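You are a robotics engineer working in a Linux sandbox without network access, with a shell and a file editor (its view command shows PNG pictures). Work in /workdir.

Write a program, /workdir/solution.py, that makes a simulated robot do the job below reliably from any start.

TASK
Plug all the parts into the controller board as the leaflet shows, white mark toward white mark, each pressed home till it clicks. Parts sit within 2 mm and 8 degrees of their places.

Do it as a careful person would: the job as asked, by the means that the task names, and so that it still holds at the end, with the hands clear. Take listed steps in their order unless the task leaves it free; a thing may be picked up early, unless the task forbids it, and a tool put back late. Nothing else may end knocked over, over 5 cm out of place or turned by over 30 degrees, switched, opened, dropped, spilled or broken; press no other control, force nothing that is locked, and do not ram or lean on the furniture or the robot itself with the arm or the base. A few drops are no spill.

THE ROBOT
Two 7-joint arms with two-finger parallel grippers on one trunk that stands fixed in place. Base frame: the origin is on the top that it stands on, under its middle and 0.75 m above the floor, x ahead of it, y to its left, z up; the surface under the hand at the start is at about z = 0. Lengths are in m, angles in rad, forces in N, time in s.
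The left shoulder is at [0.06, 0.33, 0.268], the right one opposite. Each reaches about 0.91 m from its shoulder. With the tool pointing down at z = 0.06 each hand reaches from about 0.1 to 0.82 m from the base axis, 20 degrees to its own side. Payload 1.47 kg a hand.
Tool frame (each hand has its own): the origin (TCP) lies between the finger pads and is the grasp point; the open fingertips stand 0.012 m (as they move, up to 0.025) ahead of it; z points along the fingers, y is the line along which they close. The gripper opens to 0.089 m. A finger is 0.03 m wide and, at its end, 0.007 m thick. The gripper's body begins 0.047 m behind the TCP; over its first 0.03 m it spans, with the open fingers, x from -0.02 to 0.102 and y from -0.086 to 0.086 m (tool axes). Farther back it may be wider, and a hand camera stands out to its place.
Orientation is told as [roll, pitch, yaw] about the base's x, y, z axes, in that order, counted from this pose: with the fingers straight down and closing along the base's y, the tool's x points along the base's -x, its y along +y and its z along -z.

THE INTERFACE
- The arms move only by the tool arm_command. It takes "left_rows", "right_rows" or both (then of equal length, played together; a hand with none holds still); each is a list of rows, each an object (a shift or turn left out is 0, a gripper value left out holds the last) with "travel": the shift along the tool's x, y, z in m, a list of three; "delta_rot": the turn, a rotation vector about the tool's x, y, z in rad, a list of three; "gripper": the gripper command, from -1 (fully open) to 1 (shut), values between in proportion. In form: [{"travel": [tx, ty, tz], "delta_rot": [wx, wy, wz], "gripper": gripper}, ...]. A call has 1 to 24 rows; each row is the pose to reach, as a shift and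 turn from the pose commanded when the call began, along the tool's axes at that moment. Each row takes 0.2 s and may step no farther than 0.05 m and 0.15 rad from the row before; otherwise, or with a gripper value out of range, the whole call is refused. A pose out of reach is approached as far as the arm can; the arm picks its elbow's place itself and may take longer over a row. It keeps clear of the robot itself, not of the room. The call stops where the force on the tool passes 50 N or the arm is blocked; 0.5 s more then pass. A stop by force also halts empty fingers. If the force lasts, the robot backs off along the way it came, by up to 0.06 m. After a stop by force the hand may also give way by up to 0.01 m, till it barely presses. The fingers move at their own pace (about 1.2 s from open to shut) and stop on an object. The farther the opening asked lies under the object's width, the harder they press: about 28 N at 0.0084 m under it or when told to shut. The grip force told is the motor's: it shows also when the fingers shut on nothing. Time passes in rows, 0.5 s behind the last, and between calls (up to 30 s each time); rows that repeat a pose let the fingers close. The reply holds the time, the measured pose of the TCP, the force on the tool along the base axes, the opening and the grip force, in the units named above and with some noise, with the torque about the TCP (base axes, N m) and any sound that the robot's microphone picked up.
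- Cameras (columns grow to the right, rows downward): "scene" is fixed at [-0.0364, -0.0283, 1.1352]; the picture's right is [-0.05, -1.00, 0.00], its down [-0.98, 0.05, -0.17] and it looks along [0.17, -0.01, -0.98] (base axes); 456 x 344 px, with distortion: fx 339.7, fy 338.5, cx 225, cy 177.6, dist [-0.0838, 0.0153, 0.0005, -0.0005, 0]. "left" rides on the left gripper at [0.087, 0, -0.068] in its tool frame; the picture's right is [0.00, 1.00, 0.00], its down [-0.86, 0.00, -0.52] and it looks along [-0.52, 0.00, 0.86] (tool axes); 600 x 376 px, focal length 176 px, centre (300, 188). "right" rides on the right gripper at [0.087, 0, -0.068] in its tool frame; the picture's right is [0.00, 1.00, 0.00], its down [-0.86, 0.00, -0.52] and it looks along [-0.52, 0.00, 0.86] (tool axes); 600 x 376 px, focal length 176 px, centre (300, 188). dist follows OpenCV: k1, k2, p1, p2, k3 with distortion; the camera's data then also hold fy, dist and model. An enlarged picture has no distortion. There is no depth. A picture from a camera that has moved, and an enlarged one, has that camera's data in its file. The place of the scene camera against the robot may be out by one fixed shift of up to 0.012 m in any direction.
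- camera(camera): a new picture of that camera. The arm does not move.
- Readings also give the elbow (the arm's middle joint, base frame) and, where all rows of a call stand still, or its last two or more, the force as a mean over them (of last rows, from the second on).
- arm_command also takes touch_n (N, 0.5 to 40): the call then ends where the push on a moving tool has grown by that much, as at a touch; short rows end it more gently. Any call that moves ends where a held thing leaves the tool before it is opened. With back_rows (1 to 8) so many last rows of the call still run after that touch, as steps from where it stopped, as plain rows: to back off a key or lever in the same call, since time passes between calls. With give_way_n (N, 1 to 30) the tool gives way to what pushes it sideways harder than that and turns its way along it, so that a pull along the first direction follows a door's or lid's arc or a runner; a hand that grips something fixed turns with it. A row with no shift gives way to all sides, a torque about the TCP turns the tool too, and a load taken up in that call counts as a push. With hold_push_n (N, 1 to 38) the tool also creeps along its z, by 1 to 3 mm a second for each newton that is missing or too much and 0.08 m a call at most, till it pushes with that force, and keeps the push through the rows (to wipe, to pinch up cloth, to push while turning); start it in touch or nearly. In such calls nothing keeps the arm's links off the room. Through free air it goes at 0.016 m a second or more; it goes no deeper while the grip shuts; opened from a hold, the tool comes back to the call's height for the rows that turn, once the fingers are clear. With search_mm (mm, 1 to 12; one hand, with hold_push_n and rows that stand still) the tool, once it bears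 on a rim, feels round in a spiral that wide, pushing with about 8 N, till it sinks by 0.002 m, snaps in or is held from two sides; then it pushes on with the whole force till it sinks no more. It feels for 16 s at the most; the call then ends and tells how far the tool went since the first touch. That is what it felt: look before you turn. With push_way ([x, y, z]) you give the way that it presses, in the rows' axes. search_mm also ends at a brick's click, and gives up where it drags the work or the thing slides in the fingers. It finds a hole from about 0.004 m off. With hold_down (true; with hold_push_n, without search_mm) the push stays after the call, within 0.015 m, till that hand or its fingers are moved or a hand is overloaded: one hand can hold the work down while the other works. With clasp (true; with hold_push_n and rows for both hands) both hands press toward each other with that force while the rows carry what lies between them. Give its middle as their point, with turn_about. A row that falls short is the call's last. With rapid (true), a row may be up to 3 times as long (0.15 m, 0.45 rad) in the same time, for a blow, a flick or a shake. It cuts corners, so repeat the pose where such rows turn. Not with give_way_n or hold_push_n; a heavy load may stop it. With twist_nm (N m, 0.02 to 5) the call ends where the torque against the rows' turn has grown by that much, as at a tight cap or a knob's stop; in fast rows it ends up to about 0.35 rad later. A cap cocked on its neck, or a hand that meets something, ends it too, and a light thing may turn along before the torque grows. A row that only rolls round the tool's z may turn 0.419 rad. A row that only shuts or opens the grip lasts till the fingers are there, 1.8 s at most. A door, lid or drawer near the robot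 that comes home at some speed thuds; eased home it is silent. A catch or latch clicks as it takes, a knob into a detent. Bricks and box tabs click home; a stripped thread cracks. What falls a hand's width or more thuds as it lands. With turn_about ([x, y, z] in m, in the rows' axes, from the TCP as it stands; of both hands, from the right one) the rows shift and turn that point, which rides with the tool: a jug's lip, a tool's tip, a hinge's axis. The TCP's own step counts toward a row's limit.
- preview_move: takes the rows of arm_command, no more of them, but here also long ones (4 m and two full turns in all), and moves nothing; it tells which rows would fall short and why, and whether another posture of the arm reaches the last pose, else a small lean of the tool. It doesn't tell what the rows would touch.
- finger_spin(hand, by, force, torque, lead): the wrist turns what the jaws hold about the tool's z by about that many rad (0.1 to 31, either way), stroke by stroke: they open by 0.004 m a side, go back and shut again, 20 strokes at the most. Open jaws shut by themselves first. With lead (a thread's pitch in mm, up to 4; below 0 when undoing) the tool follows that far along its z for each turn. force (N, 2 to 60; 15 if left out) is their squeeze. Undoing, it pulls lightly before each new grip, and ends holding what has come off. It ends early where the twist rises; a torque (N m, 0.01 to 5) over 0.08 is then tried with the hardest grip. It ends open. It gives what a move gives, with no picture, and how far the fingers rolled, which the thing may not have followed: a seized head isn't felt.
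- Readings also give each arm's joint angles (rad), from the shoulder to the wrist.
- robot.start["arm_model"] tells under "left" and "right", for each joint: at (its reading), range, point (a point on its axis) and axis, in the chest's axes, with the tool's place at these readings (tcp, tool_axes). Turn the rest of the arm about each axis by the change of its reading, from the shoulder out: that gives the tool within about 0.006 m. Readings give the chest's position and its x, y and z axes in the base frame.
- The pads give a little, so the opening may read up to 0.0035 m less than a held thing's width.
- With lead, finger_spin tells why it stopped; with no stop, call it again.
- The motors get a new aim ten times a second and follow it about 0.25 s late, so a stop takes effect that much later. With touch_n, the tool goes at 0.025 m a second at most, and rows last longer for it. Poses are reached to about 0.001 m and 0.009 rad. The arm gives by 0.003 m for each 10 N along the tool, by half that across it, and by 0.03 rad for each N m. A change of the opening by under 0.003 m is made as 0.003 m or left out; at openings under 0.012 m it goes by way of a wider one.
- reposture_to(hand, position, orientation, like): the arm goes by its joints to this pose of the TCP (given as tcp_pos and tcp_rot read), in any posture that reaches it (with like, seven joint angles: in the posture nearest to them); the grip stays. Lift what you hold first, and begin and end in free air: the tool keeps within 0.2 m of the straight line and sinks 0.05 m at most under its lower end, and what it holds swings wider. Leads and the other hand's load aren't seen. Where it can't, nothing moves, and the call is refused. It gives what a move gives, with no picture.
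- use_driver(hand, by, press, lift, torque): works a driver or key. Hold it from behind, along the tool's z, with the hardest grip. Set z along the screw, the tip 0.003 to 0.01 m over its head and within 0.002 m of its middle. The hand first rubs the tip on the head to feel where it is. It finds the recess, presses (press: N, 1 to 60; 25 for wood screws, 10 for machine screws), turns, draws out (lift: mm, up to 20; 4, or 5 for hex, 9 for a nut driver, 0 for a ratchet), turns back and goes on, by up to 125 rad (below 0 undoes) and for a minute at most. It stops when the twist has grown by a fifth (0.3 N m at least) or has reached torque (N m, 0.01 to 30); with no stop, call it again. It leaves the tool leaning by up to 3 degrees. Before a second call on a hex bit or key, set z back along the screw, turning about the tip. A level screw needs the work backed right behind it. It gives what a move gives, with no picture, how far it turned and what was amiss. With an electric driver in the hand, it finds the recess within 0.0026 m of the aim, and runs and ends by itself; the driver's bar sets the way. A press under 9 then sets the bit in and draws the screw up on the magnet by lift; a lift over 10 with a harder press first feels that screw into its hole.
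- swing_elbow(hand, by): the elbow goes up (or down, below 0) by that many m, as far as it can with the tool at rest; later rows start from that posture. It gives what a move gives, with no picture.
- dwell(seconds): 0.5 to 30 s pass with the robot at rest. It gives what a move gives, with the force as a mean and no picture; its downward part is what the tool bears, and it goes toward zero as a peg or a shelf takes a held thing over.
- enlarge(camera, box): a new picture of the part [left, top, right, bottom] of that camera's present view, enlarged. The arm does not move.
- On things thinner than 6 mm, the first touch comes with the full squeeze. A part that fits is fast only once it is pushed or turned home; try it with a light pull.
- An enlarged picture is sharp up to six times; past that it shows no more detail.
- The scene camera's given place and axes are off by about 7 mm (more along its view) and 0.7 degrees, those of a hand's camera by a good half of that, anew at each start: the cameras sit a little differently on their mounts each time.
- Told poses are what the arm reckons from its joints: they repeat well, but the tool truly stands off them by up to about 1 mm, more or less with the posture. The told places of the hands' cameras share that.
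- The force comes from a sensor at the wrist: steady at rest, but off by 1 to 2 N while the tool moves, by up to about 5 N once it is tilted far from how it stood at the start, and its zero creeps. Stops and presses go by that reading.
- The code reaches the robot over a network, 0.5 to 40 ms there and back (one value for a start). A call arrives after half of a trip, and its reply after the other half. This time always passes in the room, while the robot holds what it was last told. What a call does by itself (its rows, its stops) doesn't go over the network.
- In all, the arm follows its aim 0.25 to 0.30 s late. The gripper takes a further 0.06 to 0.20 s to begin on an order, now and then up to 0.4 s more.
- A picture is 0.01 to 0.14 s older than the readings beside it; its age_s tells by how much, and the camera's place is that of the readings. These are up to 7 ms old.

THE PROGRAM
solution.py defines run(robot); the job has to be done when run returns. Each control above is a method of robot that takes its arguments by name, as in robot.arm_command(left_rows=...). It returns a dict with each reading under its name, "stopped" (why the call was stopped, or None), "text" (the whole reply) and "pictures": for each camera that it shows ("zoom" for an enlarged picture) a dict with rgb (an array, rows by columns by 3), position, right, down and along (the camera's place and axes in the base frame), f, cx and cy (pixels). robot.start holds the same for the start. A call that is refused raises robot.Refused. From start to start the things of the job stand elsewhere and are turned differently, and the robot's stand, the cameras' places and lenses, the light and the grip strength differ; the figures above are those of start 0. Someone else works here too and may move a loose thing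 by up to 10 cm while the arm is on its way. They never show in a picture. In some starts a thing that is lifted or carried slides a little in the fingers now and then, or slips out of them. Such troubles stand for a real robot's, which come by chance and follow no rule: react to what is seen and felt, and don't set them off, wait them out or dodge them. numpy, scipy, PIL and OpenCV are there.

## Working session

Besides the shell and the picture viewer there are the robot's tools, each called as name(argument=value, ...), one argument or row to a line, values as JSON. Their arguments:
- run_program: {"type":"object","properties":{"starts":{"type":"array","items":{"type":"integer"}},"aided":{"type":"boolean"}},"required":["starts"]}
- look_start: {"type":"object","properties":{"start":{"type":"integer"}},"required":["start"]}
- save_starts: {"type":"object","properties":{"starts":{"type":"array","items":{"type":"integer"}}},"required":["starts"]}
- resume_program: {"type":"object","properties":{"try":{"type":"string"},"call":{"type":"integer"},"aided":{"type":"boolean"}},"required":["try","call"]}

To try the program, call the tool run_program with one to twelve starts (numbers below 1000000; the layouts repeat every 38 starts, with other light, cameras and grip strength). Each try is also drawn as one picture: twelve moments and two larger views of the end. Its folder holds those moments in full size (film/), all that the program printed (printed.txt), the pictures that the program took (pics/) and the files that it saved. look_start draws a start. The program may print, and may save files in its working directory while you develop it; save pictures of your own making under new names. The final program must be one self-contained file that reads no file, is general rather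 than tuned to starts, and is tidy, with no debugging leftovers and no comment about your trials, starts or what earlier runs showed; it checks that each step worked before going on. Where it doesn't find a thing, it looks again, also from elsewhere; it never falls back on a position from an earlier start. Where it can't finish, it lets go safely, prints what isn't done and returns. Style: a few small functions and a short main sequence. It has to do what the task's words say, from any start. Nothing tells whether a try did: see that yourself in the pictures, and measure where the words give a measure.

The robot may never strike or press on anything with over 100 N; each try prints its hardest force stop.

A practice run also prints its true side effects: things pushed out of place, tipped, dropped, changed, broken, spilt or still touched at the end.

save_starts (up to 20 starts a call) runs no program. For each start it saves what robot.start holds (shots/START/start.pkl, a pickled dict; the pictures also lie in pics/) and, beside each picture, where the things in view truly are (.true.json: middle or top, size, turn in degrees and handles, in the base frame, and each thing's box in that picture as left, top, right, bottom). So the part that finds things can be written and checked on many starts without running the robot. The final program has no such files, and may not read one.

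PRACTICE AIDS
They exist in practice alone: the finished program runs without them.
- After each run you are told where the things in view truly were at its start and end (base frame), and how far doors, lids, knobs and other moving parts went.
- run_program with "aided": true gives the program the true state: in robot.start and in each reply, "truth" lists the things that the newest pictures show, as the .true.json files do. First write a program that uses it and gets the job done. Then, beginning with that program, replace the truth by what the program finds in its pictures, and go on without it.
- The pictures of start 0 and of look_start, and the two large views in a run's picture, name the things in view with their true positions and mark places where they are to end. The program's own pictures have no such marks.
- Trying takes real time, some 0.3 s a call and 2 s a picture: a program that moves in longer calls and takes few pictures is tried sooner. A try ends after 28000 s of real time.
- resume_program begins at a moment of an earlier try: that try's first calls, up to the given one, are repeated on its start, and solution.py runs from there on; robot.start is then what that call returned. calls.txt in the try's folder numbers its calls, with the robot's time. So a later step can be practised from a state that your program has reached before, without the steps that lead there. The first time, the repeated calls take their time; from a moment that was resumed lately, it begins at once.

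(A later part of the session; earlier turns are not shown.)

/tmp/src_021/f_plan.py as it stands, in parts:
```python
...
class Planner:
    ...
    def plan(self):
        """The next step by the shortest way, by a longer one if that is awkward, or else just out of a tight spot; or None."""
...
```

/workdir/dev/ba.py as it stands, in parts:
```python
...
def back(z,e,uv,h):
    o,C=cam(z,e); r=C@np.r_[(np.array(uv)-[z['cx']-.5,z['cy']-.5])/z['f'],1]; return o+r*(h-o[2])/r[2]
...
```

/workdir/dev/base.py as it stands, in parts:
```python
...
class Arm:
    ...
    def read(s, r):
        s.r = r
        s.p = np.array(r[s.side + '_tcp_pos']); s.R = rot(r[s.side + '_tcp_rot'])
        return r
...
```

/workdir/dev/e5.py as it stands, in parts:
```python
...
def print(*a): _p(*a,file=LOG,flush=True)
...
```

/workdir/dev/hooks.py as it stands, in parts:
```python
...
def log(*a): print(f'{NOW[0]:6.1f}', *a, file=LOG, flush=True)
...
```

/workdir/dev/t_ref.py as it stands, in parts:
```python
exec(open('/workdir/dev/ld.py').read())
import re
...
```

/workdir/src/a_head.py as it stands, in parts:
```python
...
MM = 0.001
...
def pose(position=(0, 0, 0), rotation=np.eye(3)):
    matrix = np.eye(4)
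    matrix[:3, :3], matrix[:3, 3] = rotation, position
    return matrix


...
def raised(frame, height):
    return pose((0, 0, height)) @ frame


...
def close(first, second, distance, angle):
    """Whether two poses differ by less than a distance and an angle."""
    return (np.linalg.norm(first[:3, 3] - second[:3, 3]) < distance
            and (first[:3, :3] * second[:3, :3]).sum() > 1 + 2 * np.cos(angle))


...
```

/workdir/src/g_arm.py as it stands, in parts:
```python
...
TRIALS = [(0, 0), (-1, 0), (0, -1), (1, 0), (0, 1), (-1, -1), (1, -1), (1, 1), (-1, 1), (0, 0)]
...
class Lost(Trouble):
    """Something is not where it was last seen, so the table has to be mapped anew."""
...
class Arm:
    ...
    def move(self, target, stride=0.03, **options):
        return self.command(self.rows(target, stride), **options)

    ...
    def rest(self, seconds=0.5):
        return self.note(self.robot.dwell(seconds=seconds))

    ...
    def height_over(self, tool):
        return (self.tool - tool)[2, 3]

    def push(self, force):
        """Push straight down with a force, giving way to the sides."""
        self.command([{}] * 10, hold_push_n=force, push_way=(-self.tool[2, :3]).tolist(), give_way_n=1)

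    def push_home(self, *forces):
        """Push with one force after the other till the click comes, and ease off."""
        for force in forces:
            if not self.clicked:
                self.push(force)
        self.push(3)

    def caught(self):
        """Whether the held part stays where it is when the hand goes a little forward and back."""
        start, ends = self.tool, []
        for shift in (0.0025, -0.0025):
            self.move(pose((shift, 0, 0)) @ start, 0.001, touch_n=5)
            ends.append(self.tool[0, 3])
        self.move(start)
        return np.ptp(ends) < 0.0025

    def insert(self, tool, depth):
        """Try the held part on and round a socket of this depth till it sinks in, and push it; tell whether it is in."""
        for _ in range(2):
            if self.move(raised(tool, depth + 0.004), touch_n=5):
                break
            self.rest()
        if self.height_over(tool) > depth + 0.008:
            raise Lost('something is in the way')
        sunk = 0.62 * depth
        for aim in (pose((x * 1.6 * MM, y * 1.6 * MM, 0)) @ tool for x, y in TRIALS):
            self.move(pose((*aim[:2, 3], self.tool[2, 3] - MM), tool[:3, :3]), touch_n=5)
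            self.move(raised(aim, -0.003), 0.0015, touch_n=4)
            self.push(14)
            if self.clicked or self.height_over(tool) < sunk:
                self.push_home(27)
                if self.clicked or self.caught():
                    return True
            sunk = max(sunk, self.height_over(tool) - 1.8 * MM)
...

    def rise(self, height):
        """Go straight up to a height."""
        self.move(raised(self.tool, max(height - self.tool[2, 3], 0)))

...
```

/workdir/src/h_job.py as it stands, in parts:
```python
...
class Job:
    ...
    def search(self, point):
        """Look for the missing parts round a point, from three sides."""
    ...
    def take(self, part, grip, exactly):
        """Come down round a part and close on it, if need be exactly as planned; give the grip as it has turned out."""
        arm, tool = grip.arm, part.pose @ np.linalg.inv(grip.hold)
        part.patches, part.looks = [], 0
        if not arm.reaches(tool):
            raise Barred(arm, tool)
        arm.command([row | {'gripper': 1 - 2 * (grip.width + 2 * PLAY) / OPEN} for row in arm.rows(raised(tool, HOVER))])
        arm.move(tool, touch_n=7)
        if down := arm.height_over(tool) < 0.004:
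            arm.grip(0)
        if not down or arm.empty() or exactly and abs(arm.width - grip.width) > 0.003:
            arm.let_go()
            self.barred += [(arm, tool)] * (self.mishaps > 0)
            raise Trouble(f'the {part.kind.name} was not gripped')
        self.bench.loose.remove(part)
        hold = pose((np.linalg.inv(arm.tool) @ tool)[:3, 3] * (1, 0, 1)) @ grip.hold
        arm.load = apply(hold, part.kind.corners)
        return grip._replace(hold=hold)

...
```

```bash
cd /workdir && cat src/f_plan.py; cat dev/hooks.py; cat dev/x6.py; cat dev/ld.py
```

```text
# ---------------------------------------------------------------- room for the arms

OPEN, PLAY, HOVER = 0.089, 0.005, 0.08
# One finger, from the middle of its tip's inner edge, and the rest of the hand, in the tool's axes (mm).
FINGER = MM * np.vstack([shell((-15, 0, -38), (15, 7, 0), 5), shell((-8, 7, -38), (8, 13, -10), 7),
                         shell((-18, 0, -72), (18, 42, -38), 11)])
BODY = MM * np.vstack([shell(low, high, 16) for low, high in (
    ((-32, -54, -80), (32, 54, -43)), ((-62, -54, -155), (41, 54, -78)), ((32, -18, -105), (102, 18, -57)),
    ((102, -18, -105), (115, 18, -70)), ((-48, -48, -290), (48, 48, -155)))])


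def reach(opening):
    """How far the fingertips stand ahead of the TCP."""
    return 0.0252 - 2.6 * (opening - 0.018) ** 2


def fingers(*openings):
    one = np.vstack([FINGER + (0, opening / 2, reach(opening)) for opening in openings])
    return np.vstack([one, one * (1, -1, 1)])


def strain(joints, before):
    """How awkward postures are: twisted, stretched, folded, near the joints' limits or far from the one before."""
    margins, change = np.minimum(joints - JOINT_LOW, JOINT_HIGH - joints), np.abs(joints - before)
    elbow, wrist = joints[:, 3], joints[:, 5]
    return (joints ** 2 @ (0.1, 0, 0.4, 0, 0.4, 0, 0) + 2 * (np.maximum(0.6 - margins, 0) ** 2).sum(1)
            + 8 * np.maximum(1.2 - elbow, 0) ** 2 + 8 * np.maximum(elbow - 2.7, 0) + 2 * np.maximum(0.3 - wrist, 0) ** 2
            + 1.5 * (wrist * before[5] < 0) + 0.2 * change[:, :6].max(1) + 0.06 * change[:, 6])


def pieces(side, start, end):
    """The postures that part a move by the joints into pieces in which the tool neither strays nor sags much."""
    tcp = forward(side, np.linspace(start, end, 12))[2]
    stray = np.linalg.norm(tcp - np.linspace(tcp[0], tcp[-1], 12), axis=1).max()
    if stray < 0.15 and tcp[:, 2].min() > tcp[[0, -1], 2].min() - 0.03:
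        return [end]
    return pieces(side, start, (start + end) / 2) + pieces(side, (start + end) / 2, end)


def tucked(side, joints):
    """The posture that points the same way as this one, with the hand drawn in and up."""
    x, y, _ = forward(side, joints)[1] - SHOULDER[side]
    return np.array([np.arctan2(y, x) * JOINT_SIGN[side][0], -0.2, 0, 1.8, 0, 1.8, joints[6]])


class Room:
    """What a map of heights leaves free for the fingers, the hand and the forearm."""

    def __init__(self, heights):
        self.near, self.wide = cv2.dilate(heights, disc(2)), cv2.dilate(heights, disc(6))
        self.far, self.low = cv2.dilate(heights, np.ones((101, 101), np.uint8)), np.minimum(self.wide, 0.06)

    @staticmethod
    def above(heights, points):
        return (points[..., 2] - heights[cells(points)]).min(-1)

    def gaps(self, tool, *openings):
        """How far the hand could still sink: if it is placed well, and if it is some mm off to a side."""
        tips, body = apply(tool, fingers(*openings)), self.above(self.wide, apply(tool, BODY))
        return min(self.above(self.near, tips), body), min(self.above(self.wide, tips), body - 0.005)

    def forearm_gap(self, side, joints):
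        """The room that the forearm has to spare from what is under it and from the other arm's shoulder."""
        elbow, wrist, _, _ = forward(side, joints)
        forearm = np.linspace(elbow, wrist, 10, axis=-2)
        from_other = np.linalg.norm((forearm - SHOULDER[side] * (1, -1, 1))[..., :2], axis=-1).min(-1)
        return np.minimum(self.above(self.far, forearm) - 0.06, from_other - 0.22)

    def postures(self, side, tool):
        joints = inverse(side, tool)
        return joints[self.forearm_gap(side, joints) > 0]

    def passable(self, side, start, end, points, tight):
        """Whether the arm, with these points of the tool, goes by its joints from one posture to another in free air.

        Within a hand's width of the tight postures it need only be getting clear, of low things and of tall ones.
        """
        path, count = np.vstack([tight, np.linspace(start, end, 30)]), len(tight)
        _, _, tcp, axes = forward(side, path)
        hand = tcp[:, None] + points @ axes.transpose(0, 2, 1)
        spare = np.array([self.above(self.low, hand) - 0.025, self.above(self.wide, hand) - 0.025, self.forearm_gap(side, path)])
        nearness = ramp(np.linalg.norm(tcp[:, None] - tcp[:count], axis=2), 0.12, 0)
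        return (spare > (nearness * (spare[:, None, :count] - 2 * MM)).min(2, initial=0))[:, count + 1:-1].all()


# ---------------------------------------------------------------- planning

# A grip holds the part at a pose in the tool's frame; the jaws come to it with an opening and shut to a width.
# A step carries the part so to a goal: its seat, or a free spot.
Grip = namedtuple('Grip', 'cost arm joints hold opening width')
Step = namedtuple('Step', 'cost grip goal seats')


def squeeze(skin, give):
    """Where the pads meet a part that gives so far, from its points between the fingertips: (extent, middle, width)."""
    aside, ahead = np.abs(skin[:, 0]) - 0.015, skin[:, 2]
    may, surely = skin[(aside < 1.5 * MM) & (ahead < 1.5 * MM), 1], skin[(aside < -MM) & (ahead < -MM)]
    touched = [surely[np.abs(surely[:, 1] - end) < give] for end in (may.min(initial=1), may.max(initial=-1))]
    if min(map(len, touched)) == 0:
        return 0, None, None
    extent = min(np.ptp(points, axis=0).sum() for points in touched)
    return extent, np.mean([points.mean(0) for points in touched], axis=0), np.ptp(may)


def squared(rotation):
    """A part's turn with that of its axes set plumb that is nearest to it."""
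    axis = np.argmax(np.abs(rotation[2]))
    top = rotation[:, axis] * np.sign(rotation[2, axis])
    return Rotation.from_rotvec(np.cross(top, UP)).as_matrix() @ rotation


def flips(kind, placed):
    """How often a part has to be tipped over before it can be seated; a fuse is seated straight from its side."""
    return max(int(1.5 - np.clip(placed[2, 2] / 1.4, -0.51, 0.51)) - (kind in FUSES), 0)


def cheapest(steps):
    return min((step for step in steps if step and step.cost < np.inf), key=lambda step: step.cost, default=None)


class Planner:
    """Finds the next step toward seating a part in a socket."""

    def __init__(self, bench, arms, part, socket, barred):
        self.bench, self.arms, self.part, self.kind, self.socket, self.barred = bench, arms, part, part.kind, socket, barred
        self.heights = bench.heights(without=part)
        self.room, self.known = Room(self.heights), {}

    def effort(self, arm, tool, before):
        """What it costs an arm to come down to a pose, infinite if it can't or has failed there, and the posture."""
        roughly = arm, *np.rint(tool[:3] * (10, 10, 10, 25)).flat
        if roughly not in self.known:
            self.known[roughly] = [self.room.postures(arm.side, raised(tool, lift)) for lift in (0, HOVER)]
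        low, high = self.known[roughly]
        if not (len(low) and len(high)) or any(arm is other and close(tool, failed, 0.02, 0.2) for other, failed in self.barred):
            return np.inf, None
        joints = low[np.argmin(strain(low, before))]
        far = max(np.linalg.norm((tool[:3, 3] - SHOULDER[arm.side])[:2]) - 0.5, 0)
        return (strain(low, before).min() + strain(high, joints).min()) / 2 + 4 * far, joints

    def placings(self, placed, rotation, across, give):
        """Good places for the hand, so turned, round a part: (cost, tool pose, width)."""
        kind, lying = self.kind, abs(placed[2, 2]) < 0.7
        middle, skin = apply(placed, kind.middle), apply(placed, kind.skin)
        span, tilt = np.ptp(skin @ rotation[:, 1]), np.arccos(np.clip(-rotation[2, 2], -1, 1))
        for offset in MM * (np.arange(-18, 19, 3) if lying else np.arange(-12, 13, 6)):
            tool = pose(middle + offset * across - reach(span) * rotation[:, 2], rotation)
            gap, safe_gap = self.room.gaps(tool, span, span + 2 * PLAY)
            over_foot = middle[2] - 0.015 * np.sin(tilt) - skin[:, 2].min()
            for lift in {max(1.5 * MM - gap, height * MM - over_foot) for height in ([2] if lying else [4, 6.5, 9, 11.5, 14])}:
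                tips = middle + offset * across + lift * UP
                extent, touch, width = squeeze((skin - tips) @ rotation, give)
                if extent > 0.004:
                    touch = tips + rotation @ touch
                    lever = np.linalg.norm(np.cross(touch - middle, rotation[:, 1]))
                    cost = 4 * ramp(extent, 0.024, 0) + 80 * lever + 1.5 * ramp(safe_gap + lift, MM, -0.002)
                    yield cost, raised(tool, lift) @ pose((0, (touch - tips) @ rotation[:, 1], 0)), width

    def grips(self, placed, askew=False):
        """The ways to take a part with the hand clear of all else, best first; if askew, also by its corners."""
        axes, found = squared(placed[:3, :3]) if askew else placed[:3, :3], []
        plumb = np.argmax(np.abs(axes[2]))
        down, count = -np.sign(axes[2, plumb]) * axes[:, plumb], 48 if askew else 12 if self.kind.round and plumb == 2 else 4
        tilts = (0, 20, 40) if placed[2, 2] > 0.7 and not askew else (0, 15, 30, 37, 45, 52, 60)
        for spin, tilt in product(np.arange(count) * 2 * np.pi / count, {*tilts, *np.negative(tilts)}):
            closing = Rotation.from_rotvec(down * spin).apply(axes[:, plumb - 1])
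            straight = np.c_[np.cross(closing, down), closing, down]
            rotation = straight @ turn(1, np.radians(tilt))
            placings = self.placings(placed, rotation, straight[:, 0], 0.008 if askew else 0.0003)
            for cost, tool, width in sorted(placings, key=lambda entry: entry[0])[:7]:
                cramped = self.room.gaps(raised(tool, HOVER), OPEN)[1] < 0.015
                for arm in self.arms:
                    effort, joints = self.effort(arm, tool, arm.joints)
                    effort += 0.3 * arm.parked() - 1.5 * arm.hovers(tool) + 2 * cramped + askew * abs(np.sin(2 * spin))
                    found.append(Grip(cost + effort, arm, joints, np.linalg.inv(tool) @ placed,
                                      width + 2 * PLAY if cramped else OPEN, width))
        return sorted((grip for grip in found if grip.cost < np.inf), key=lambda grip: grip.cost)

    def seatings(self, placed):
        """The steps that carry a part straight to its seat."""
        for grip, spin in product(self.grips(placed), range(self.kind.turns)):
            seat = self.socket.seat(self.bench.board) @ pose(rotation=turn(2, 2 * np.pi * spin / self.kind.turns))
            tool = seat @ np.linalg.inv(grip.hold)
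            tilt, facing = np.arccos(np.clip(-tool[2, 2], -1, 1)), abs(tool[:3, 1] @ self.bench.board[:3, 1])
            beyond = (apply(tool, CAMERA) - seat[:3, 3]) @ self.bench.board[:3, 0]
            if tilt < (1.1 if self.kind in FUSES else 0.4) and beyond < 0.03:
                gap, safe_gap = self.room.gaps(tool, grip.width, grip.width + 2 * PLAY)
                if gap > -0.004:
                    cost = 2 * ramp(gap, 0, -0.004) + ramp(safe_gap, 0, -0.01) + 4 * tilt - 0.3 * facing
                    yield Step(grip.cost + cost + self.effort(grip.arm, tool, grip.joints)[0], grip, seat, True)

    def spots(self, placed):
        """Level places with room round them, well apart: (cost, point)."""
        room = MM * cv2.distanceTransform(np.uint8(self.bench.level & (self.heights < TRAY_RIM - MM)), cv2.DIST_L2, 3)
        points = sheet(np.array([0.1, -0.65, 0]), (45, 130), 0.01).reshape(-1, 3)
        points = points[room[cells(points)] > np.linalg.norm(self.kind.size[:2]) / 2 + 0.015]
        points[:, 2] = self.heights[cells(points)]
        ends = placed[:3, 3], self.socket.seat(self.bench.board)[:3, 3]
        inland = MM * cv2.distanceTransform(np.uint8(self.bench.level), cv2.DIST_L2, 3)
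        costs = (3.6 * ramp(room[cells(points)], 0.06, 0) + 3 * ramp(inland[cells(points)], 0.13, 0)
                 + sum(np.linalg.norm(points - end, axis=1) for end in ends))
        kept = []
        for index in np.argsort(costs):
            if all(np.linalg.norm(points[index] - other) > 0.05 for _, other in kept):
                kept.append((costs[index], points[index]))
        return kept[:24]

    def set_downs(self, placed, tip_over, askew=False):
        """The steps that carry a part to a free spot, as it rests or tipped a quarter turn toward upright."""
        ways = {}
        for grip in self.grips(placed, askew):
            held = np.linalg.inv(grip.hold)
            for quarter in (1, -1) if tip_over else (0,):
                rest = squared(placed[:3, :3] @ Rotation.from_rotvec(held[:3, 1] * quarter * np.pi / 2).as_matrix())
                tool = self.kind.resting(rest, 0, 0, 0) @ held
                useful = (not tip_over or rest[2, 2] > placed[2, 2] + 0.5) and not (self.kind in FUSES and abs(rest[2, 2]) > 0.7)
                if useful and apply(tool, np.vstack([fingers(grip.width), BODY]))[:, 2].min() > 1.5 * MM:
                    tilt = np.arccos(np.clip(-tool[2, 2], -1, 1))
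                    ways.setdefault((grip.arm, held[:3, :3].round(2).tobytes()), (grip.cost + tilt * (1 if tip_over else 3), grip, rest))
        for (cost, grip, rest), (spot_cost, spot) in product(sorted(ways.values(), key=lambda way: way[0])[:6], self.spots(placed)):
            for yaw in np.arange(12) * np.pi / 6:
                goal = self.kind.resting(turn(2, yaw) @ rest, *spot)
                tool = goal @ np.linalg.inv(grip.hold)
                gap, safe_gap = self.room.gaps(tool, grip.width + 2 * PLAY)
                if gap > MM:
                    cramped = 2 * ramp(safe_gap, MM, -0.005) + goal[0, 2]
                    yield Step(cost + spot_cost + cramped + self.effort(grip.arm, tool, grip.joints)[0], grip, goal, False)

    def first_step(self, placed, set_downs):
        """The best first step of a way to seat the part with so many set-downs between, at that way's cost; or None."""
        steps = self.set_downs(placed, flips(self.kind, placed) == set_downs) if set_downs else self.seatings(placed)
        tried, best = [], None
        for step in sorted((step for step in steps if step.cost < np.inf), key=lambda step: step.cost):
            if step.seats:
                return step
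            if len(tried) == 8 or best and best.cost < step.cost + 3 + 6 * set_downs:
                break
            if not any(close(step.goal, goal, 0.1, 0.7) for goal in tried):
                tried.append(step.goal)
                if after := self.first_step(step.goal, set_downs - 1):
                    best = cheapest([best, step._replace(cost=step.cost + 3.5 + after.cost)])
        return best

    def plan(self):
        """The next step by the shortest way, by a longer one if that is awkward, or else just out of a tight spot; or None."""
        needed = max(flips(self.kind, self.part.pose), self.bench.uneven(self.part))
        best = self.first_step(self.part.pose, needed)
        if not best or best.cost > 8 + 5 * (needed + (self.kind in FUSES)):
            best = cheapest([best, self.first_step(self.part.pose, needed + 1)])
        return best or cheapest(self.set_downs(self.part.pose, False, askew=True))




# ======== dev logging (not part of the final program)
import pickle, time, re, traceback
np.set_printoptions(precision=1, suppress=True, linewidth=200)
LOG = open('log.txt', 'w'); NOW = [0]; TRUTH = [None]; NPIC = [0]; BOARD = [None]
def log(*a): print(f'{NOW[0]:6.1f}', *a, file=LOG, flush=True)
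class Spy:
    def __init__(s, r): s.r, s.start, s.Refused, s.n = r, r.start, r.Refused, 0
    def __getattr__(s, name):
        def f(**k):
            s.n += 1
            try: rep = getattr(s.r, name)(**k)
            except s.Refused as e: log('  REFUSED', name, e, np.array(k.get('like', [])), np.array(k.get('position', [])) * 1e3); raise
            NOW[0] = rep.get('time_s', NOW[0]); TRUTH[0] = rep.get('truth', TRUTH[0])
            side = k.get('hand') or ('left' if 'left_rows' in k else 'right' if 'right_rows' in k else None)
            extra = ' | '.join(l for l in rep['text'].split('\n') if not re.match(r'(time_s|left_|right_|chest|\w+ joints allow)', l))
            if name in ('arm_command', 'reposture_to'):
                o = {a: b for a, b in k.items() if a in ('touch_n', 'hold_push_n', 'search_mm')}
                log(f'  #{s.n} {name[:3]} {side[0]}', np.array(rep[side + '_tcp_pos']) * 1e3, 'F', np.array(rep[side + '_force']), f"w {rep[side + '_grip_width'] * 1e3:.1f}", o or '',
                    str(np.array(rep[side + '_joint angles'])) + ('*' if np.abs(np.array(rep[side + '_joint angles']) - k['like']).max() > .3 else '') if 'like' in k else '', rep['stopped'] or '', extra[:300])
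            elif name == 'preview_move' and 'every row' not in extra: log('  preview', extra[:300])
            return rep
        return f
def pdesc(p):
    T = p.pose; d = T[:3, 0] if T[2, 2] > .7 else T[:3, 2]
    return f"{p.kind.name} {p.middle() * 1e3} tilt {np.degrees(np.arccos(np.clip(T[2, 2], -1, 1))):.0f} dir {np.degrees(np.arctan2(d[1], d[0])):.0f} up {'xyz'[np.abs(T[2, :3]).argmax()]} m {p.margin:.0f}"
def tdesc(T): return f"({T[:3, 3] * 1e3} tilt {np.degrees(np.arcsin(np.clip(-T[2, 0], -1, 1))):.0f} yaw {np.degrees(np.arctan2(-T[0, 1], T[1, 1])):.0f})"
def near_truth(point):
    if not TRUTH[0]: return ''
    T = TRUTH[0]; T = T['things'] if isinstance(T, dict) and 'things' in T else T
    if isinstance(T, dict): T = [t for v in T.values() for t in (v['things'] if isinstance(v, dict) else v)]
    T = [t for t in T if 'centre' in t]
    if not T: return ''
    t = min(T, key=lambda t: np.linalg.norm(t['centre'] - point)); return f"TRUE {t['name'][:12]} err {(point - t['centre']) * 1e3} yaw {t.get('yaw')} tilt {t.get('tilt')}"
def hook(owner, name, after=None, before=None):
    f = owner[name] if isinstance(owner, dict) else getattr(owner, name)
    def g(*a, **k):
        t = time.process_time()
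        if before: before(*a, **k)
        try: r = f(*a, **k)
        except Trouble as e: log('!!', name, type(e).__name__, e if not isinstance(e, Barred) else tdesc(e.args[1])); raise
        if after: after(r, time.process_time() - t, *a, **k)
        return r
    owner.__setitem__(name, g) if isinstance(owner, dict) else setattr(owner, name, g)
def dump(name, views):
    pickle.dump([(v.arm.side, v.arm.mount, v.arm.cast, BOARD[0], v.told, v.focal, v.centre, cv2.imencode('.png', v.rgb)[1], v.opening) for v in views], open(name, 'wb'))
def shot(view, tag):
    NPIC[0] += 1; dump(f'v{NPIC[0]:03}_{tag}.pkl', [view]); return NPIC[0]
def all_truth():
    T = TRUTH[0] or []; T = T['things'] if isinstance(T, dict) and 'things' in T else T
    if isinstance(T, dict): T = [t for v in T.values() for t in (v['things'] if isinstance(v, dict) else v)]
    return [t for t in T if 'centre' in t]
def before_seek(b, views): OLD[0] = list(b.loose); BOARD[0] = b.board
def after_seek(r, t, b, views):
    tag = 'survey' if len(views) == 4 else 'search'
    dump(f'{tag}{int(NOW[0])}.pkl', views); log(f'SEEK {tag} {t:.0f}s', len(b.loose), 'board', b.board[:3, 3] * 1e3, 'missing', [k.name for k in b.missing().elements()])
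    if tag == 'survey': pickle.dump(((b.ground.astype('f2'), b.slopes.astype('f2')), b.level, b.board, [(p.kind.name, p.pose) for p in b.loose], [SOCKETS.index(s) for s in b.seated]), open(f'bench{int(NOW[0])}.pkl', 'wb'))
    else: pickle.dump((b.board, [(p.kind.name, p.pose) for p in OLD[0]], [SOCKETS.index(s) for s in b.seated], all_truth()), open(f'state{int(NOW[0])}.pkl', 'wb'))
    for p in b.loose:
        if p not in OLD[0]: log('    ' if tag == 'survey' else 'FOUND', pdesc(p), near_truth(p.middle()) if tag == 'search' else '')
hook(Bench, 'seek', after_seek, before_seek)
hook(Bench, 'inspect', lambda r, t, b, p, v: log(f'INSPECT v{shot(v, "part")} {t:.1f}s', r, pdesc(p), 'q', np.array([a.belief(p.kind, p.pose) for a in p.patches]), near_truth(p.middle())))
hook(Planner, 'plan', lambda s, t, P: log(f'PLAN {t:.1f}s', P.kind.name, s and f"{s.grip.arm.side} c {s.cost:.1f} w {s.grip.width * 1e3:.1f} {tdesc(P.part.pose @ np.linalg.inv(s.grip.hold))} -> {'SEAT' if s.seats else 'spot'} {tdesc(s.goal @ np.linalg.inv(s.grip.hold))}"))
OLD = [None, None]
def after_sight(r, t, view, board, point):
    if r is not None: BOARD[0] = r
    log(f'SIGHT v{shot(view, "board")}', r is not None and (len(match_marks(view, find_marks(view, .15), r)[1]), (apply(r @ np.linalg.inv(board), point) - point) * 1e3),
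        near_truth(apply(view.arm.tool, view.arm.load.min(0) / 2 + view.arm.load.max(0) / 2)) if len(view.arm.load) else '')
hook(globals(), 'sight_board', after_sight)
hook(Arm, 'insert', lambda r, t, arm, tool, depth: log('INSERT', r, 'click' if arm.clicked else 'silent', (arm.tool - tool)[:3, 3] * 1e3), lambda arm, tool, depth: log('HOME', tool[:3, 3] * 1e3))
def before_take(job, part, grip, exactly): OLD[1:] = [grip, part]; log('TAKE', part.kind.name)
hook(Job, 'take', None, before_take)
hook(globals(), 'calibrate', lambda r, t, arm, views, b: log('CAL', arm.side, arm.mount[:3, 3] * 1e3, rotvec(arm.mount[:3, :3]) * 1e3, r is not None and r[:3, 3] * 1e3))
for _n in ('advance', 'survey', 'search'): hook(Job, _n)
hook(Job, 'press', None, lambda j, arm, k, seat: log('PRESS top', (seat[2, 3] + k.size[2] + reach(0)) * 1e3))
hook(Job, 'put_back', None, lambda *a: log('PUTBACK'))
hook(Job, 'fill', lambda r, t, job, s: log('FILLED', s.kind.name, s in job.seated))
class Enough(BaseException): pass
def cap(job, socket):
    if NOW[0] > CAP: raise Enough
CAP = 3300
_advance = Job.advance
Job.advance = lambda job, socket: cap(job, socket) or _advance(job, socket)
_run = run
def run(robot):
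    try: _run(Spy(robot))
    except Enough: log('CAPPED')
    except Exception: log(traceback.format_exc()); raise

# ======== dev: yaw of round parts at every step
WATCH = [None]
_command = Arm.command
def command(arm, rows, **options):
    r = _command(arm, rows, **options)
    if WATCH[0] is not None and arm.tool[2, 3] < .135:
        arm.robot.camera(camera=arm.side)
        log('      YAW tool %.1f' % np.degrees(np.arctan2(-arm.tool[0, 1], arm.tool[1, 1])), 'tilt', np.degrees(arm.tool[:2, 2]), near_truth(WATCH[0]))
    return r
Arm.command = command
hook(Job, 'plug_in', lambda *a: WATCH.__setitem__(0, None), lambda job, socket, grip, seat: WATCH.__setitem__(0, apply(seat, socket.kind.middle)))
def _run(robot):
    job = Job(robot)
    for socket in SOCKETS:
        if socket.kind in (CAPACITOR, KNOB): job.fill(socket)
    job.bring(None, None)
import glob,pickle,sys,json,time
for f in sorted(glob.glob('/workdir/src/[a-h]_*.py')): exec(compile(open(f).read(),f,'exec'))
np.set_printoptions(precision=2,suppress=True,linewidth=170)
class FakeArm:
    def __init__(s,side): s.side,s.mount,s.board,s.width=side,np.eye(4),None,.0887; s.joints=np.array([0,0,0,2,0,1.2,0.])
    def hovers(s,t): return False
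    def parked(s): return False
def load(n):
    A={s:FakeArm(s) for s in SIDES}
    V=[View(A[s],p,cv2.imdecode(im,1)) for s,p,im in pickle.load(open(sorted(glob.glob(f'/workdir/runs/01[01]_start{n}/out.pkl'))[-1],'rb'))]
    return A,V
def truth(n):
    T={}
    for c in ['scene','left','right']:
        for t in json.load(open(f'/workdir/shots/{n}/pics/000_{c}.true.json'))['things']: T[(t['name'],tuple(t['centre']))]=t
    return list(T.values())
def save(im,n='a'): cv2.imwrite(f'/tmp/{n}.png',np.ascontiguousarray(im[...,::-1]) if im.ndim==3 else im)
def cal(n,pr=False):
    A,V=load(n)
    for k,s in enumerate(SIDES):
        W=V[5*k:5*k+5]; b=find_board(W[0],find_marks(W[0],.2)); c=0; A[s].board=calibrate(A[s],W,raised(b,BOARD_TOP-b[2,3]))
        if pr:
            M=[match_marks(v,find_marks(v,.08),A[s].board) for v in W]
            print(n,s,c,[len(m[1]) for m in M],np.array([np.abs(mark_errors([m],A[s].board)).mean()*.2 for m in M if len(m[1])]),A[s].mount[:3,3]*1000,rotvec(A[s].mount[:3,:3])*1000,A[s].board[:2,3]*1000,round(np.degrees(rotvec(A[s].board[:3,:3])[2]),2))
    return A,[V[i] for i in (0,4,5,9)]
def warp(v,P):
    uv=v.project(P).astype('f4'); return cv2.remap(v.rgb,uv[...,0],uv[...,1],cv2.INTER_LINEAR)
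NAMES={'plug-in relay':RELAY,'smoothing capacitor':CAPACITOR,'two-way terminal plug':PLUGS[0],'three-way terminal plug':PLUGS[1],'four-way terminal plug':PLUGS[2],'yellow plug-in fuse':FUSES[0],'red plug-in fuse':FUSES[1],'motor driver module':DRIVER,'processor module':PROCESSOR,'plug-in buzzer':BUZZER,'display module':DISPLAY,'orange pointer knob':KNOB}
def desc(p):
    T=p.pose; up=T[2,2]>.7; d=T[:3,0] if up else T[:3,2]
    return f"{p.kind.name[:9]:9} {(p.middle()*1e3).round(1)} tilt {np.degrees(np.arccos(np.clip(T[2,2],-1,1))):.0f} dir {np.degrees(np.arctan2(d[1],d[0])):.0f} up {'xyz'[np.abs(T[2,:3]).argmax()]} m {p.margin:.0f}"
def overlay(v,p,r=.04,g=.0004):
    m=p.middle(); P=Patch(v,m,g,Known(pose((9,9,0)),[]),(2*r,2*r)); im=v.sample(sheet(P.corner,P.shape,g)).copy(); c=np.zeros(P.shape,'u1'); d,w=P.draw(p.kind,p.pose); c[w[1:]]=d
    e=(c!=np.roll(c,1,0))|(c!=np.roll(c,1,1)); im[e]=im[e]//2+(127,0,127); return im[::-1,::-1]
KINDS={s.kind.name:s.kind for s in SOCKETS}
def mkbench(ground,level,B,S):
    if isinstance(ground,tuple): return Bench(*(np.round(g.astype('f4'),4) for g in ground),level,B,S)
    tall=(ground>.0095)&(np.abs(ground-.017)>1e-4)&(np.arange(1000)[:,None]>400)
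    return Bench(ground*~tall,ground*tall,level,B,S)
def bench(run,i=0):
    f=sorted(glob.glob(f'/workdir/runs/{run}'+('' if run[-1]=='/' else '*/')+'bench*.pkl'),key=lambda f:int(f.split('bench')[1][:-4]))[i]
    ground,level,B,P,*S=pickle.load(open(f,'rb')); b=mkbench(ground,level,B,[SOCKETS[i] for i in sum(S,[])]); b.loose=[Part(KINDS[k],T) for k,T in P]; return b
def TP(p,tilt,yaw): return pose(np.array(p)*MM,turn(2,np.radians(yaw))@turn(1,-np.radians(tilt))@DOWN)
def arm_at(side,q,w=.089,board=None):
    a=Arm.__new__(Arm); a.side=side; a.joints=np.array(q,float); a.tool=pose(*forward(side,a.joints)[2:]); a.width=w; a.load=np.zeros((0,3)); g=a.sign=SIDES[side]; a.home=viewpoint((0.2,0.6*g,0.47),0.6*g,0.2); a.board=board; return a
def views(pat):
    out=[]
    for f in sorted(glob.glob('/workdir/runs/'+pat)):
        for side,mount,cast,board,told,focal,centre,im,*op in pickle.load(open(f,'rb')):
            v=View.__new__(View); v.arm=FakeArm(side); v.arm.mount,v.arm.cast,v.arm.board=mount,cast,board; v.told,v.focal,v.centre,v.rgb=told,focal,centre,cv2.imdecode(im,1); v.opening=(op or [.0887])[0]; out.append(v)
    return out
def getbench(n):
    if glob.glob(f'/workdir/runs/017_start{n}/bench*'): return bench(f'017_start{n}/')
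    ground,level,B,P=pickle.load(open(f'/tmp/bench{n}.pkl','rb')); b=mkbench(ground,level,B,[]); b.loose=[Part(list(NAMES.values())[k],T) for k,T in P]; return b
def compare(n,b,tol=3):
    T=[t for t in truth(n%38) if t['name'] in NAMES]; seen=set()
    for p in b.loose:
        t=min(T,key=lambda t:np.linalg.norm(t['centre']-p.middle())); e=(p.middle()-t['centre'])*1e3
        if np.linalg.norm(e)<20: seen.add(id(t))
        if np.linalg.norm(e)<20 and (NAMES[t['name']] is not p.kind or np.linalg.norm(e)>tol): print(' ',n,desc(p),'|',t['name'],e.round(1),t['yaw'],t['tilt'])
    for t in T:
        if id(t) not in seen and not any(np.linalg.norm(np.subtract(t['centre'],u['centre']))<.01 for u in T if id(u) in seen): print(' ',n,'MISSED',t['name'],t['centre'],t['yaw'],t['tilt'])
```

```bash
cd /workdir && cat dev/t_caught.py | head -40; timeout 100 python dev/t_caught.py | tail -70; ls runs | tail -30
```

```text
import glob,re,numpy as np,sys
num=lambda s:np.array([float(x) for x in s.split()])
for f in sorted(glob.glob('/workdir/runs/02*/log.txt')):
    L=[l for l in open(f) if 'YAW' not in l]; kind=''; home=None; out=[]
    for i,l in enumerate(L):
        if ' TAKE ' in l: kind=l.split('TAKE')[1].strip()
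        if ' HOME ' in l: home=num(re.search(r'\[(.*)\]',l)[1]); hs=[]; pr=[]
        if home is not None and "'hold_push_n': 14" in l: hs.append(round(num(re.search(r'arm . \[([^\]]*)\]',l)[1])[2]-home[2],1))
        if home is not None and "'hold_push_n': 3}" in l and "'touch_n': 5" in L[i+1] and "'touch_n': 5" in L[i+2]:
            p=[num(re.search(r'arm . \[([^\]]*)\]',x)[1]) for x in L[i+1:i+3]]; F=[num(re.search(r'F \[([^\]]*)\]',x)[1]) for x in L[i+1:i+3]]
            pr.append(f"ptp {p[0][0]-p[1][0]:.1f} {'T' if 'stopped in' in L[i+1] else '-'}{'T' if 'stopped in' in L[i+2] else '-'}")
        if ' INSERT ' in l:
            nxt=next((x for x in L[i+1:] if 'FILLED' in x or '!! adv' in x),'')
            if len(hs)>1 or pr or 'True' not in l: print(f.split('/')[-2],l.split()[0],kind,hs,pr,l.split()[2:4],'' if 'FILLED' in nxt else nxt.strip()[:60])
            home=None
020_start11 1068.8 relay [np.float64(4.2), np.float64(4.2), np.float64(4.2), np.float64(4.2), np.float64(4.3), np.float64(4.3), np.float64(4.1), np.float64(4.1), np.float64(4.2), np.float64(3.9)] [] ['False', 'silent'] 1079.7 !! advance Trouble the relay did not go in
020_start11 1139.9 relay [np.float64(1.4)] ['ptp 0.1 --'] ['True', 'silent'] 
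020_start11 2069.7 capacitor [np.float64(1.4)] ['ptp 0.3 --'] ['True', 'silent'] 
020_start11 2193.6 capacitor [np.float64(1.5)] ['ptp 0.8 --'] ['True', 'silent'] 
020_start11 2483.7 motor driver [np.float64(1.8)] ['ptp 0.0 TT'] ['True', 'silent'] 
020_start11 3290.5 buzzer [np.float64(1.7)] ['ptp 0.9 TT'] ['True', 'silent'] 
020_start2 583.3 red fuse [np.float64(1.9)] ['ptp 0.1 --'] ['True', 'silent'] 
020_start2 673.4 relay [np.float64(1.4)] ['ptp 0.2 --'] ['True', 'silent'] 
020_start2 772.6 relay [np.float64(1.8)] ['ptp 0.3 T-'] ['True', 'silent'] 
020_start2 883.9 relay [np.float64(1.4)] ['ptp 0.1 T-'] ['True', 'silent'] 
020_start2 998.6 capacitor [np.float64(1.2)] ['ptp 1.3 T-'] ['True', 'silent'] 
020_start2 1081.6 capacitor [np.float64(1.2)] ['ptp 0.4 T-'] ['True', 'silent'] 
020_start2 1321.3 motor driver [np.float64(1.1)] ['ptp 0.4 T-'] ['True', 'silent'] 
020_start2 1384.3 buzzer [np.float64(1.6)] ['ptp 0.4 T-'] ['True', 'silent'] 
020_start2 1441.0 processor [np.float64(1.7)] ['ptp 0.0 TT'] ['True', 'silent'] 
020_start2 1598.5 display [np.float64(0.6)] ['ptp 0.5 TT'] ['True', 'silent'] 
021_start21 983.7 yellow fuse [np.float64(2.4)] ['ptp 0.1 --'] ['True', 'silent'] 
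022_start21 471.0 4-way plug [np.float64(0.5)] ['ptp 0.2 T-'] ['True', 'silent'] 
022_start21 723.7 yellow fuse [np.float64(2.4)] ['ptp 0.0 T-'] ['True', 'silent'] 
022_start21 1296.7 relay [np.float64(1.3)] ['ptp 0.2 T-'] ['True', 'silent'] 
022_start21 1386.4 relay [np.float64(-0.7)] ['ptp 0.8 TT'] ['True', 'silent'] 
022_start21 1471.0 relay [np.float64(1.2)] ['ptp 0.0 --'] ['True', 'silent'] 
022_start21 1767.4 capacitor [np.float64(0.7)] ['ptp 0.3 --'] ['True', 'silent'] 
022_start21 1877.5 capacitor [np.float64(1.2)] ['ptp 0.4 --'] ['True', 'silent'] 
022_start21 2280.9 buzzer [np.float64(5.0), np.float64(2.4)] ['ptp 0.4 TT'] ['True', 'silent'] 
022_start3 508.3 yellow fuse [np.float64(3.1)] ['ptp 0.1 T-'] ['True', 'silent'] 
022_start3 2274.6 relay [np.float64(1.4)] ['ptp 0.3 --'] ['True', 'silent'] 
022_start3 2573.0 relay [np.float64(8.2), np.float64(8.2), np.float64(8.1), np.float64(8.3), np.float64(7.2)] [] ['True', 'click'] 
022_start3 2651.2 relay [np.float64(1.6)] ['ptp 0.1 --'] ['True', 'silent'] 
022_start3 3032.5 capacitor [np.float64(1.6)] ['ptp 0.1 --'] ['True', 'silent'] 
022_start3 3767.5 capacitor [np.float64(0.9)] ['ptp 0.0 --'] ['True', 'silent'] 
022_start3 4201.7 buzzer [np.float64(1.6)] ['ptp 0.2 --'] ['True', 'silent'] 
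022_start30 1183.9 relay [np.float64(1.5)] ['ptp 0.4 T-'] ['True', 'silent'] 
022_start30 1322.1 relay [np.float64(2.3)] ['ptp 0.2 --'] ['True', 'silent'] 
022_start30 1424.0 relay [np.float64(1.4)] ['ptp 0.1 T-'] ['True', 'silent'] 
022_start30 1706.6 capacitor [np.float64(2.4)] ['ptp 0.4 T-'] ['True', 'silent'] 
022_start30 1814.2 capacitor [np.float64(1.7)] ['ptp 0.1 --'] ['True', 'silent'] 
022_start30 2126.3 motor driver [np.float64(3.4), np.float64(0.0)] ['ptp 0.7 --'] ['True', 'silent'] 
022_start30 2231.6 buzzer [np.float64(1.2)] ['ptp 0.4 T-'] ['True', 'silent'] 
022_start30 2674.3 knob [np.float64(-0.3)] ['ptp 0.5 --'] ['True', 'silent'] 
022_start30 2934.0 display [np.float64(0.8)] ['ptp 0.5 --'] ['True', 'silent'] 
022_start7 776.7 relay [np.float64(2.3)] ['ptp 0.1 --'] ['True', 'silent'] 
022_start7 867.0 relay [np.float64(2.1)] ['ptp 0.1 T-'] ['True', 'silent'] 
022_start7 976.7 relay [np.float64(1.8)] ['ptp 0.4 T-'] ['True', 'silent'] 
022_start7 1199.3 capacitor [np.float64(2.7), np.float64(2.4)] ['ptp 0.2 --'] ['True', 'silent'] 
022_start7 1301.7 capacitor [np.float64(2.2)] ['ptp 0.2 T-'] ['True', 'silent'] 
022_start7 1762.0 buzzer [np.float64(2.0)] ['ptp 0.4 T-'] ['True', 'silent'] 
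022_start7 1993.3 processor [np.float64(2.8), np.float64(2.8), np.float64(2.7), np.float64(2.8), np.float64(2.8), np.float64(2.8), np.float64(2.6), np.float64(2.9), np.float64(2.8), np.float64(2.7)] [] ['False', 'silent'] 2003.2 !! advance Trouble the processor did not go in
022_start7 2614.7 knob [np.float64(9.2), np.float64(8.9), np.float64(9.0), np.float64(9.2), np.float64(9.5), np.float64(8.6), np.float64(9.3), np.float64(9.4), np.float64(9.1), np.float64(9.4)] [] ['False', 'silent'] 2627.5 !! advance Trouble the knob did not go in
023_start30 201.0 capacitor [np.float64(2.8), np.float64(2.9), np.float64(2.5), np.float64(2.0)] ['ptp 0.9 --'] ['True', 'silent'] 
023_start30 446.3 capacitor [np.float64(2.0)] ['ptp 0.3 T-'] ['True', 'silent'] 
023_start7 188.4 capacitor [np.float64(1.7)] ['ptp 0.2 T-'] ['True', 'silent'] 
023_start7 283.0 capacitor [np.float64(1.6)] ['ptp 0.4 T-'] ['True', 'silent'] 
017_start14
017_start16
017_start17
017_start20
017_start21
017_start22
017_start23
017_start25
017_start31
017_start37
017_start4
018_start0
018_start14
018_start16
018_start2
018_start21
018_start3
018_start5
018_start7
019_start2
019_start3
020_start11
020_start2
021_start21
022_start21
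022_start3
022_start30
022_start7
023_start30
023_start7
```

```bash
cd /workdir && cat > /tmp/e1.py <<'EOF'
import sys; sys.path.insert(0,'/workdir/dev')
from ed import *
f='/workdir/src/g_arm.py'
s=open(f).read()
a=s.index("    def push_home(self"); b=s.index("    def rise(self")
s=s[:a]+'''    def push_home(self, *forces):
        """Push with one force after the other till the click comes."""
        for force in forces:
            if not self.clicked:
                self.push(force)

    def holds(self):
        """Ease off; tell whether the held part has clicked, or else stays put when it is nudged forward and back."""
        self.push(3)
        start = self.tool
        return self.clicked or all(self.move(pose((shift, 0, 0)) @ start, MM, touch_n=4) and close(self.tool, start, 0.002, 0.1)
                                   for shift in (0.006, -0.006))

    def insert(self, tool, depth):
        """Try the held part on and round a socket of this depth till it sinks in, and push it; tell whether it is in."""
        for _ in range(2):
            if self.move(raised(tool, depth + 0.004), touch_n=5):
                break
            self.rest()
        if self.height_over(tool) > depth + 0.008:
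            raise Lost('something is in the way')
        for aim in (pose((x * 1.6 * MM, y * 1.6 * MM, 0)) @ tool for x, y in TRIALS):
            self.move(pose((*aim[:2, 3], self.tool[2, 3] - MM), tool[:3, :3]), touch_n=5)
            self.move(raised(aim, -0.003), 0.0015, touch_n=4)
            self.push_home(7, 14)
            if self.clicked or self.height_over(tool) < 0.62 * depth + 0.8 * MM or self.holds():
                self.push_home(27)
                if self.holds():
                    return True
            self.rise(tool[2, 3] + depth + 0.01)
        return False

'''+s[b:]
open(f,'w').write(s)
EOF
python /tmp/e1.py; sed -i 's/abs(arm.width - grip.width) > 0.003/abs(arm.width - grip.width) > 0.003/' src/h_job.py
cat > dev/t_width.py <<'EOF'
import glob,re,numpy as np,collections
D=collections.defaultdict(list)
for f in sorted(glob.glob('/workdir/runs/0[12]*/log.txt')):
    L=[l for l in open(f) if 'YAW' not in l]; w=None
    for i,l in enumerate(L):
        m=re.search(r'PLAN [\d.]+s (.*) (left|right) c [\d.]+ w ([\d.]+) .*-> (SEAT|spot)',l)
        if m: plan=m
        if ' TAKE ' in l and plan and plan[4]=='SEAT':
            ws=[x for x in L[i+1:i+4] if ' arm ' in x]
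            if len(ws)==3:
                w=float(re.search(r' w ([\d.]+)',ws[2])[1]); D[plan[1],round(float(plan[3]))].append(round(w-float(plan[3]),1))
for k in sorted(D): print(k,sorted(D[k]))
EOF
timeout 100 python dev/t_width.py
```

```text
('2-way plug', 15) [-0.2, -0.2, -0.1, -0.1, -0.1, -0.1, 0.1, 0.1, 0.1, 0.3]
('2-way plug', 16) [-0.1, -0.1, -0.1, 0.0, 0.0, 0.0, 0.3, 0.4, 0.4, 0.4]
('3-way plug', 15) [-15.0, -0.2, -0.2, -0.2, -0.2, -0.1, 0.1, 0.1, 0.1, 0.1]
('3-way plug', 24) [-0.1, 0.0, 0.0, 0.0, 0.0, 0.0, 0.0, 0.1, 0.1, 0.5, 0.5]
('4-way plug', 15) [-0.3, -0.2, -0.2, -0.2, -0.2, -0.2, -0.2, -0.1, 0.1, 0.1, 0.2, 0.2, 0.2, 0.2, 0.2, 0.2, 0.2, 0.2, 0.3]
('4-way plug', 31) [-0.1, -0.1, 0.0, 0.0, 0.0, 0.0, 0.1, 0.1, 0.1, 0.4, 0.4, 0.4, 0.5, 0.8]
('buzzer', 25) [0.1, 0.1, 0.1, 0.1, 0.1, 0.1, 0.1, 0.1, 0.1, 0.1, 0.1, 0.1, 0.1, 0.1, 0.1, 0.1, 0.1, 0.1]
('capacitor', 22) [-21.8, -0.2, -0.2, -0.2, -0.2, -0.2, 0.0, 0.0, 0.0, 0.1, 0.1, 0.1, 0.1, 0.1, 0.1, 0.1, 0.1, 0.1, 0.2, 0.2, 0.2, 0.2, 0.2, 0.2, 0.2, 0.2, 0.2, 0.2, 0.2, 0.2, 0.2, 0.2, 0.2, 0.2, 0.2, 0.2, 0.2, 0.2, 0.2, 0.2, 0.2, 0.2, 0.2, 0.2, 0.2, 0.2, 0.2, 0.2, 0.2, 0.2, 0.2, 0.2, 0.2, 0.2, 0.2, 0.2, 0.2, 0.2, 0.2, 0.2, 0.2, 0.2, 0.2, 0.2, 0.2, 0.2, 0.2, 0.2, 0.2, 0.2, 0.2, 0.2, 0.2, 0.2, 0.2, 0.2, 0.2, 0.2, 0.3, 0.3, 0.3, 0.3, 0.3, 0.3, 0.3, 0.3]
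('display', 31) [-0.2, 0.1]
('display', 58) [0.4, 0.4, 0.5, 0.5, 0.5, 0.5, 0.5, 0.5, 0.5, 0.5, 0.5, 0.5, 0.5, 0.5, 0.5, 0.6, 0.9]
('knob', 21) [-20.7, -20.7, -2.7, 0.0, 0.0, 0.0, 0.0, 0.0, 0.0, 0.0, 0.0, 0.0, 0.0, 0.1, 0.1, 0.1, 0.1, 0.1, 0.1, 0.1, 0.1, 0.1, 0.1, 0.1, 0.1, 0.1, 0.1, 0.1, 0.1, 0.1, 0.1, 0.1, 0.2, 0.2]
('motor driver', 15) [-0.2, 0.2, 0.2, 0.2]
('motor driver', 16) [-0.2, -0.2, -0.1, -0.1, -0.1, -0.1, -0.1, 0.0, 0.0, 0.0]
('motor driver', 17) [-0.3, -0.3, -0.2, -0.2, -0.2, -0.2, -0.2, -0.2, -0.2, -0.2, -0.2, -0.2, -0.2, 0.2, 0.2, 0.2, 0.2, 0.2, 0.2, 0.2, 0.3]
('processor', 27) [-0.4, -0.4, -0.4, -0.3, -0.3, -0.2, -0.2, -0.1, -0.1]
('processor', 53) [-0.2, -0.2, -0.2, -0.1, -0.1, -0.1, -0.1]
('red fuse', 28) [1.2, 1.2, 1.2, 1.3, 1.3, 1.3, 1.3, 1.4, 1.4, 1.7]
('red fuse', 30) [0.4, 0.4, 0.5, 0.5, 0.5, 0.5, 0.5, 0.5, 0.5, 0.6, 0.6]
('relay', 22) [-0.9, -0.9, -0.8, -0.8, -0.8, -0.8, -0.8, -0.8, -0.8, -0.8, -0.8, -0.7, -0.7, -0.5, -0.5, -0.4, -0.4, -0.4, -0.4, -0.4, -0.4, -0.4, -0.4, -0.4, -0.4, -0.4, -0.4, -0.4, -0.4, -0.4, -0.4, -0.4, -0.4, -0.4, -0.4, -0.4, -0.4, -0.4, -0.4, -0.4, -0.4, -0.4, -0.4, -0.4, -0.4, -0.4, -0.4, -0.4, -0.4, -0.4, -0.4, -0.4, -0.4, -0.4, -0.4, -0.4, -0.4, -0.2]
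('relay', 28) [-0.1, 0.0, 0.0, 0.0, 0.0, 0.0, 0.0, 0.0, 0.0, 0.0, 0.0, 0.0, 0.0, 0.0, 0.0, 0.1, 0.1, 0.1, 0.1, 0.1, 0.1, 0.1, 0.1, 0.1, 0.1, 0.1, 0.1, 0.1, 0.1, 0.1, 0.1, 0.1, 0.1, 0.1, 0.1, 0.1, 0.1, 0.1, 0.1, 0.1, 0.1, 0.1, 0.1, 0.1, 0.1, 0.1, 0.1, 0.1, 0.1, 0.1, 0.1, 0.1, 0.1, 0.1, 0.1, 0.1, 0.1, 0.1, 0.1, 0.1, 0.1, 0.1]
('yellow fuse', 10) [0.4, 0.4, 0.4]
('yellow fuse', 28) [1.2, 1.2, 1.2, 1.3, 1.3, 1.3, 1.3, 1.3, 1.3, 1.3, 1.4, 1.4, 1.7]
('yellow fuse', 30) [-29.5, -29.5, -29.5, 0.5, 0.5, 0.6]
```

```bash
cd /workdir && grep -hE "INSPECT.*(capacitor|knob).*tilt [0-9] dir.*TRUE" runs/0{18,19,20,21,22,23}*/log.txt | head -8; grep -E "INSPECT.*(capacitor|knob).*tilt [0-9] dir.*TRUE" runs/0{18,19,20,21,22,23}*/log.txt | wc -l; ls runs/023_start7 | head -20
```

```text
2999.4 INSPECT v88 0.2s True capacitor [ 379.4 -289.3   22.5] tilt 0 dir -131 up z m 146 q [1.4] TRUE smoothing ca err [-0.6  1.7 -0.5] yaw 140.0 tilt 0
3112.3 INSPECT v93 0.2s True capacitor [ 409.3 -239.9   22.5] tilt 0 dir 162 up z m 164 q [1.4] TRUE smoothing ca err [-0.7  1.1 -0.5] yaw 74.0 tilt 0
3120.0 INSPECT v94 0.5s True capacitor [ 409.2 -241.    22.5] tilt 0 dir 164 up z m 213 q [1.5 1.1] TRUE smoothing ca err [-0.8 -0.  -0.5] yaw 74.0 tilt 0
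4551.8 INSPECT v124 0.2s True knob [ 247.3 -287.8   14. ] tilt 0 dir -67 up z m 143 q [2.] TRUE orange point err [-0.7  1.2 -0. ] yaw -156.0 tilt 0
4590.3 INSPECT v126 0.2s True knob [371.7 252.2  14. ] tilt 0 dir -17 up z m 147 q [1.9] TRUE plug-in rela err [-58.3  57.2  -2. ] yaw -101.0 tilt 90
1850.9 INSPECT v68 0.2s True capacitor [540.1 319.7  17.5] tilt 0 dir 112 up z m 224 q [1.2] TRUE smoothing ca err [ 0.1  0.7 -0.5] yaw 20.0 tilt 0
1857.2 INSPECT v69 0.4s True capacitor [540.3 320.5  17.5] tilt 0 dir 109 up z m 187 q [1.1 1. ] TRUE smoothing ca err [ 0.3  1.5 -0.5] yaw 20.0 tilt 0
1909.3 INSPECT v71 0.2s True capacitor [540.7 321.3  17.5] tilt 0 dir 109 up z m 212 q [1.1] TRUE smoothing ca err [ 0.7  1.3 -0.5] yaw 21.0 tilt 0
187
bench65.pkl
calls.txt
film
film.png
log.txt
pics
printed.txt
solution.py
survey65.pkl
v001_part.pkl
v002_part.pkl
v003_part.pkl
v004_part.pkl
v005_part.pkl
v006_board.pkl
v007_part.pkl
v008_part.pkl
v009_board.pkl
v010_part.pkl
v011_part.pkl
```

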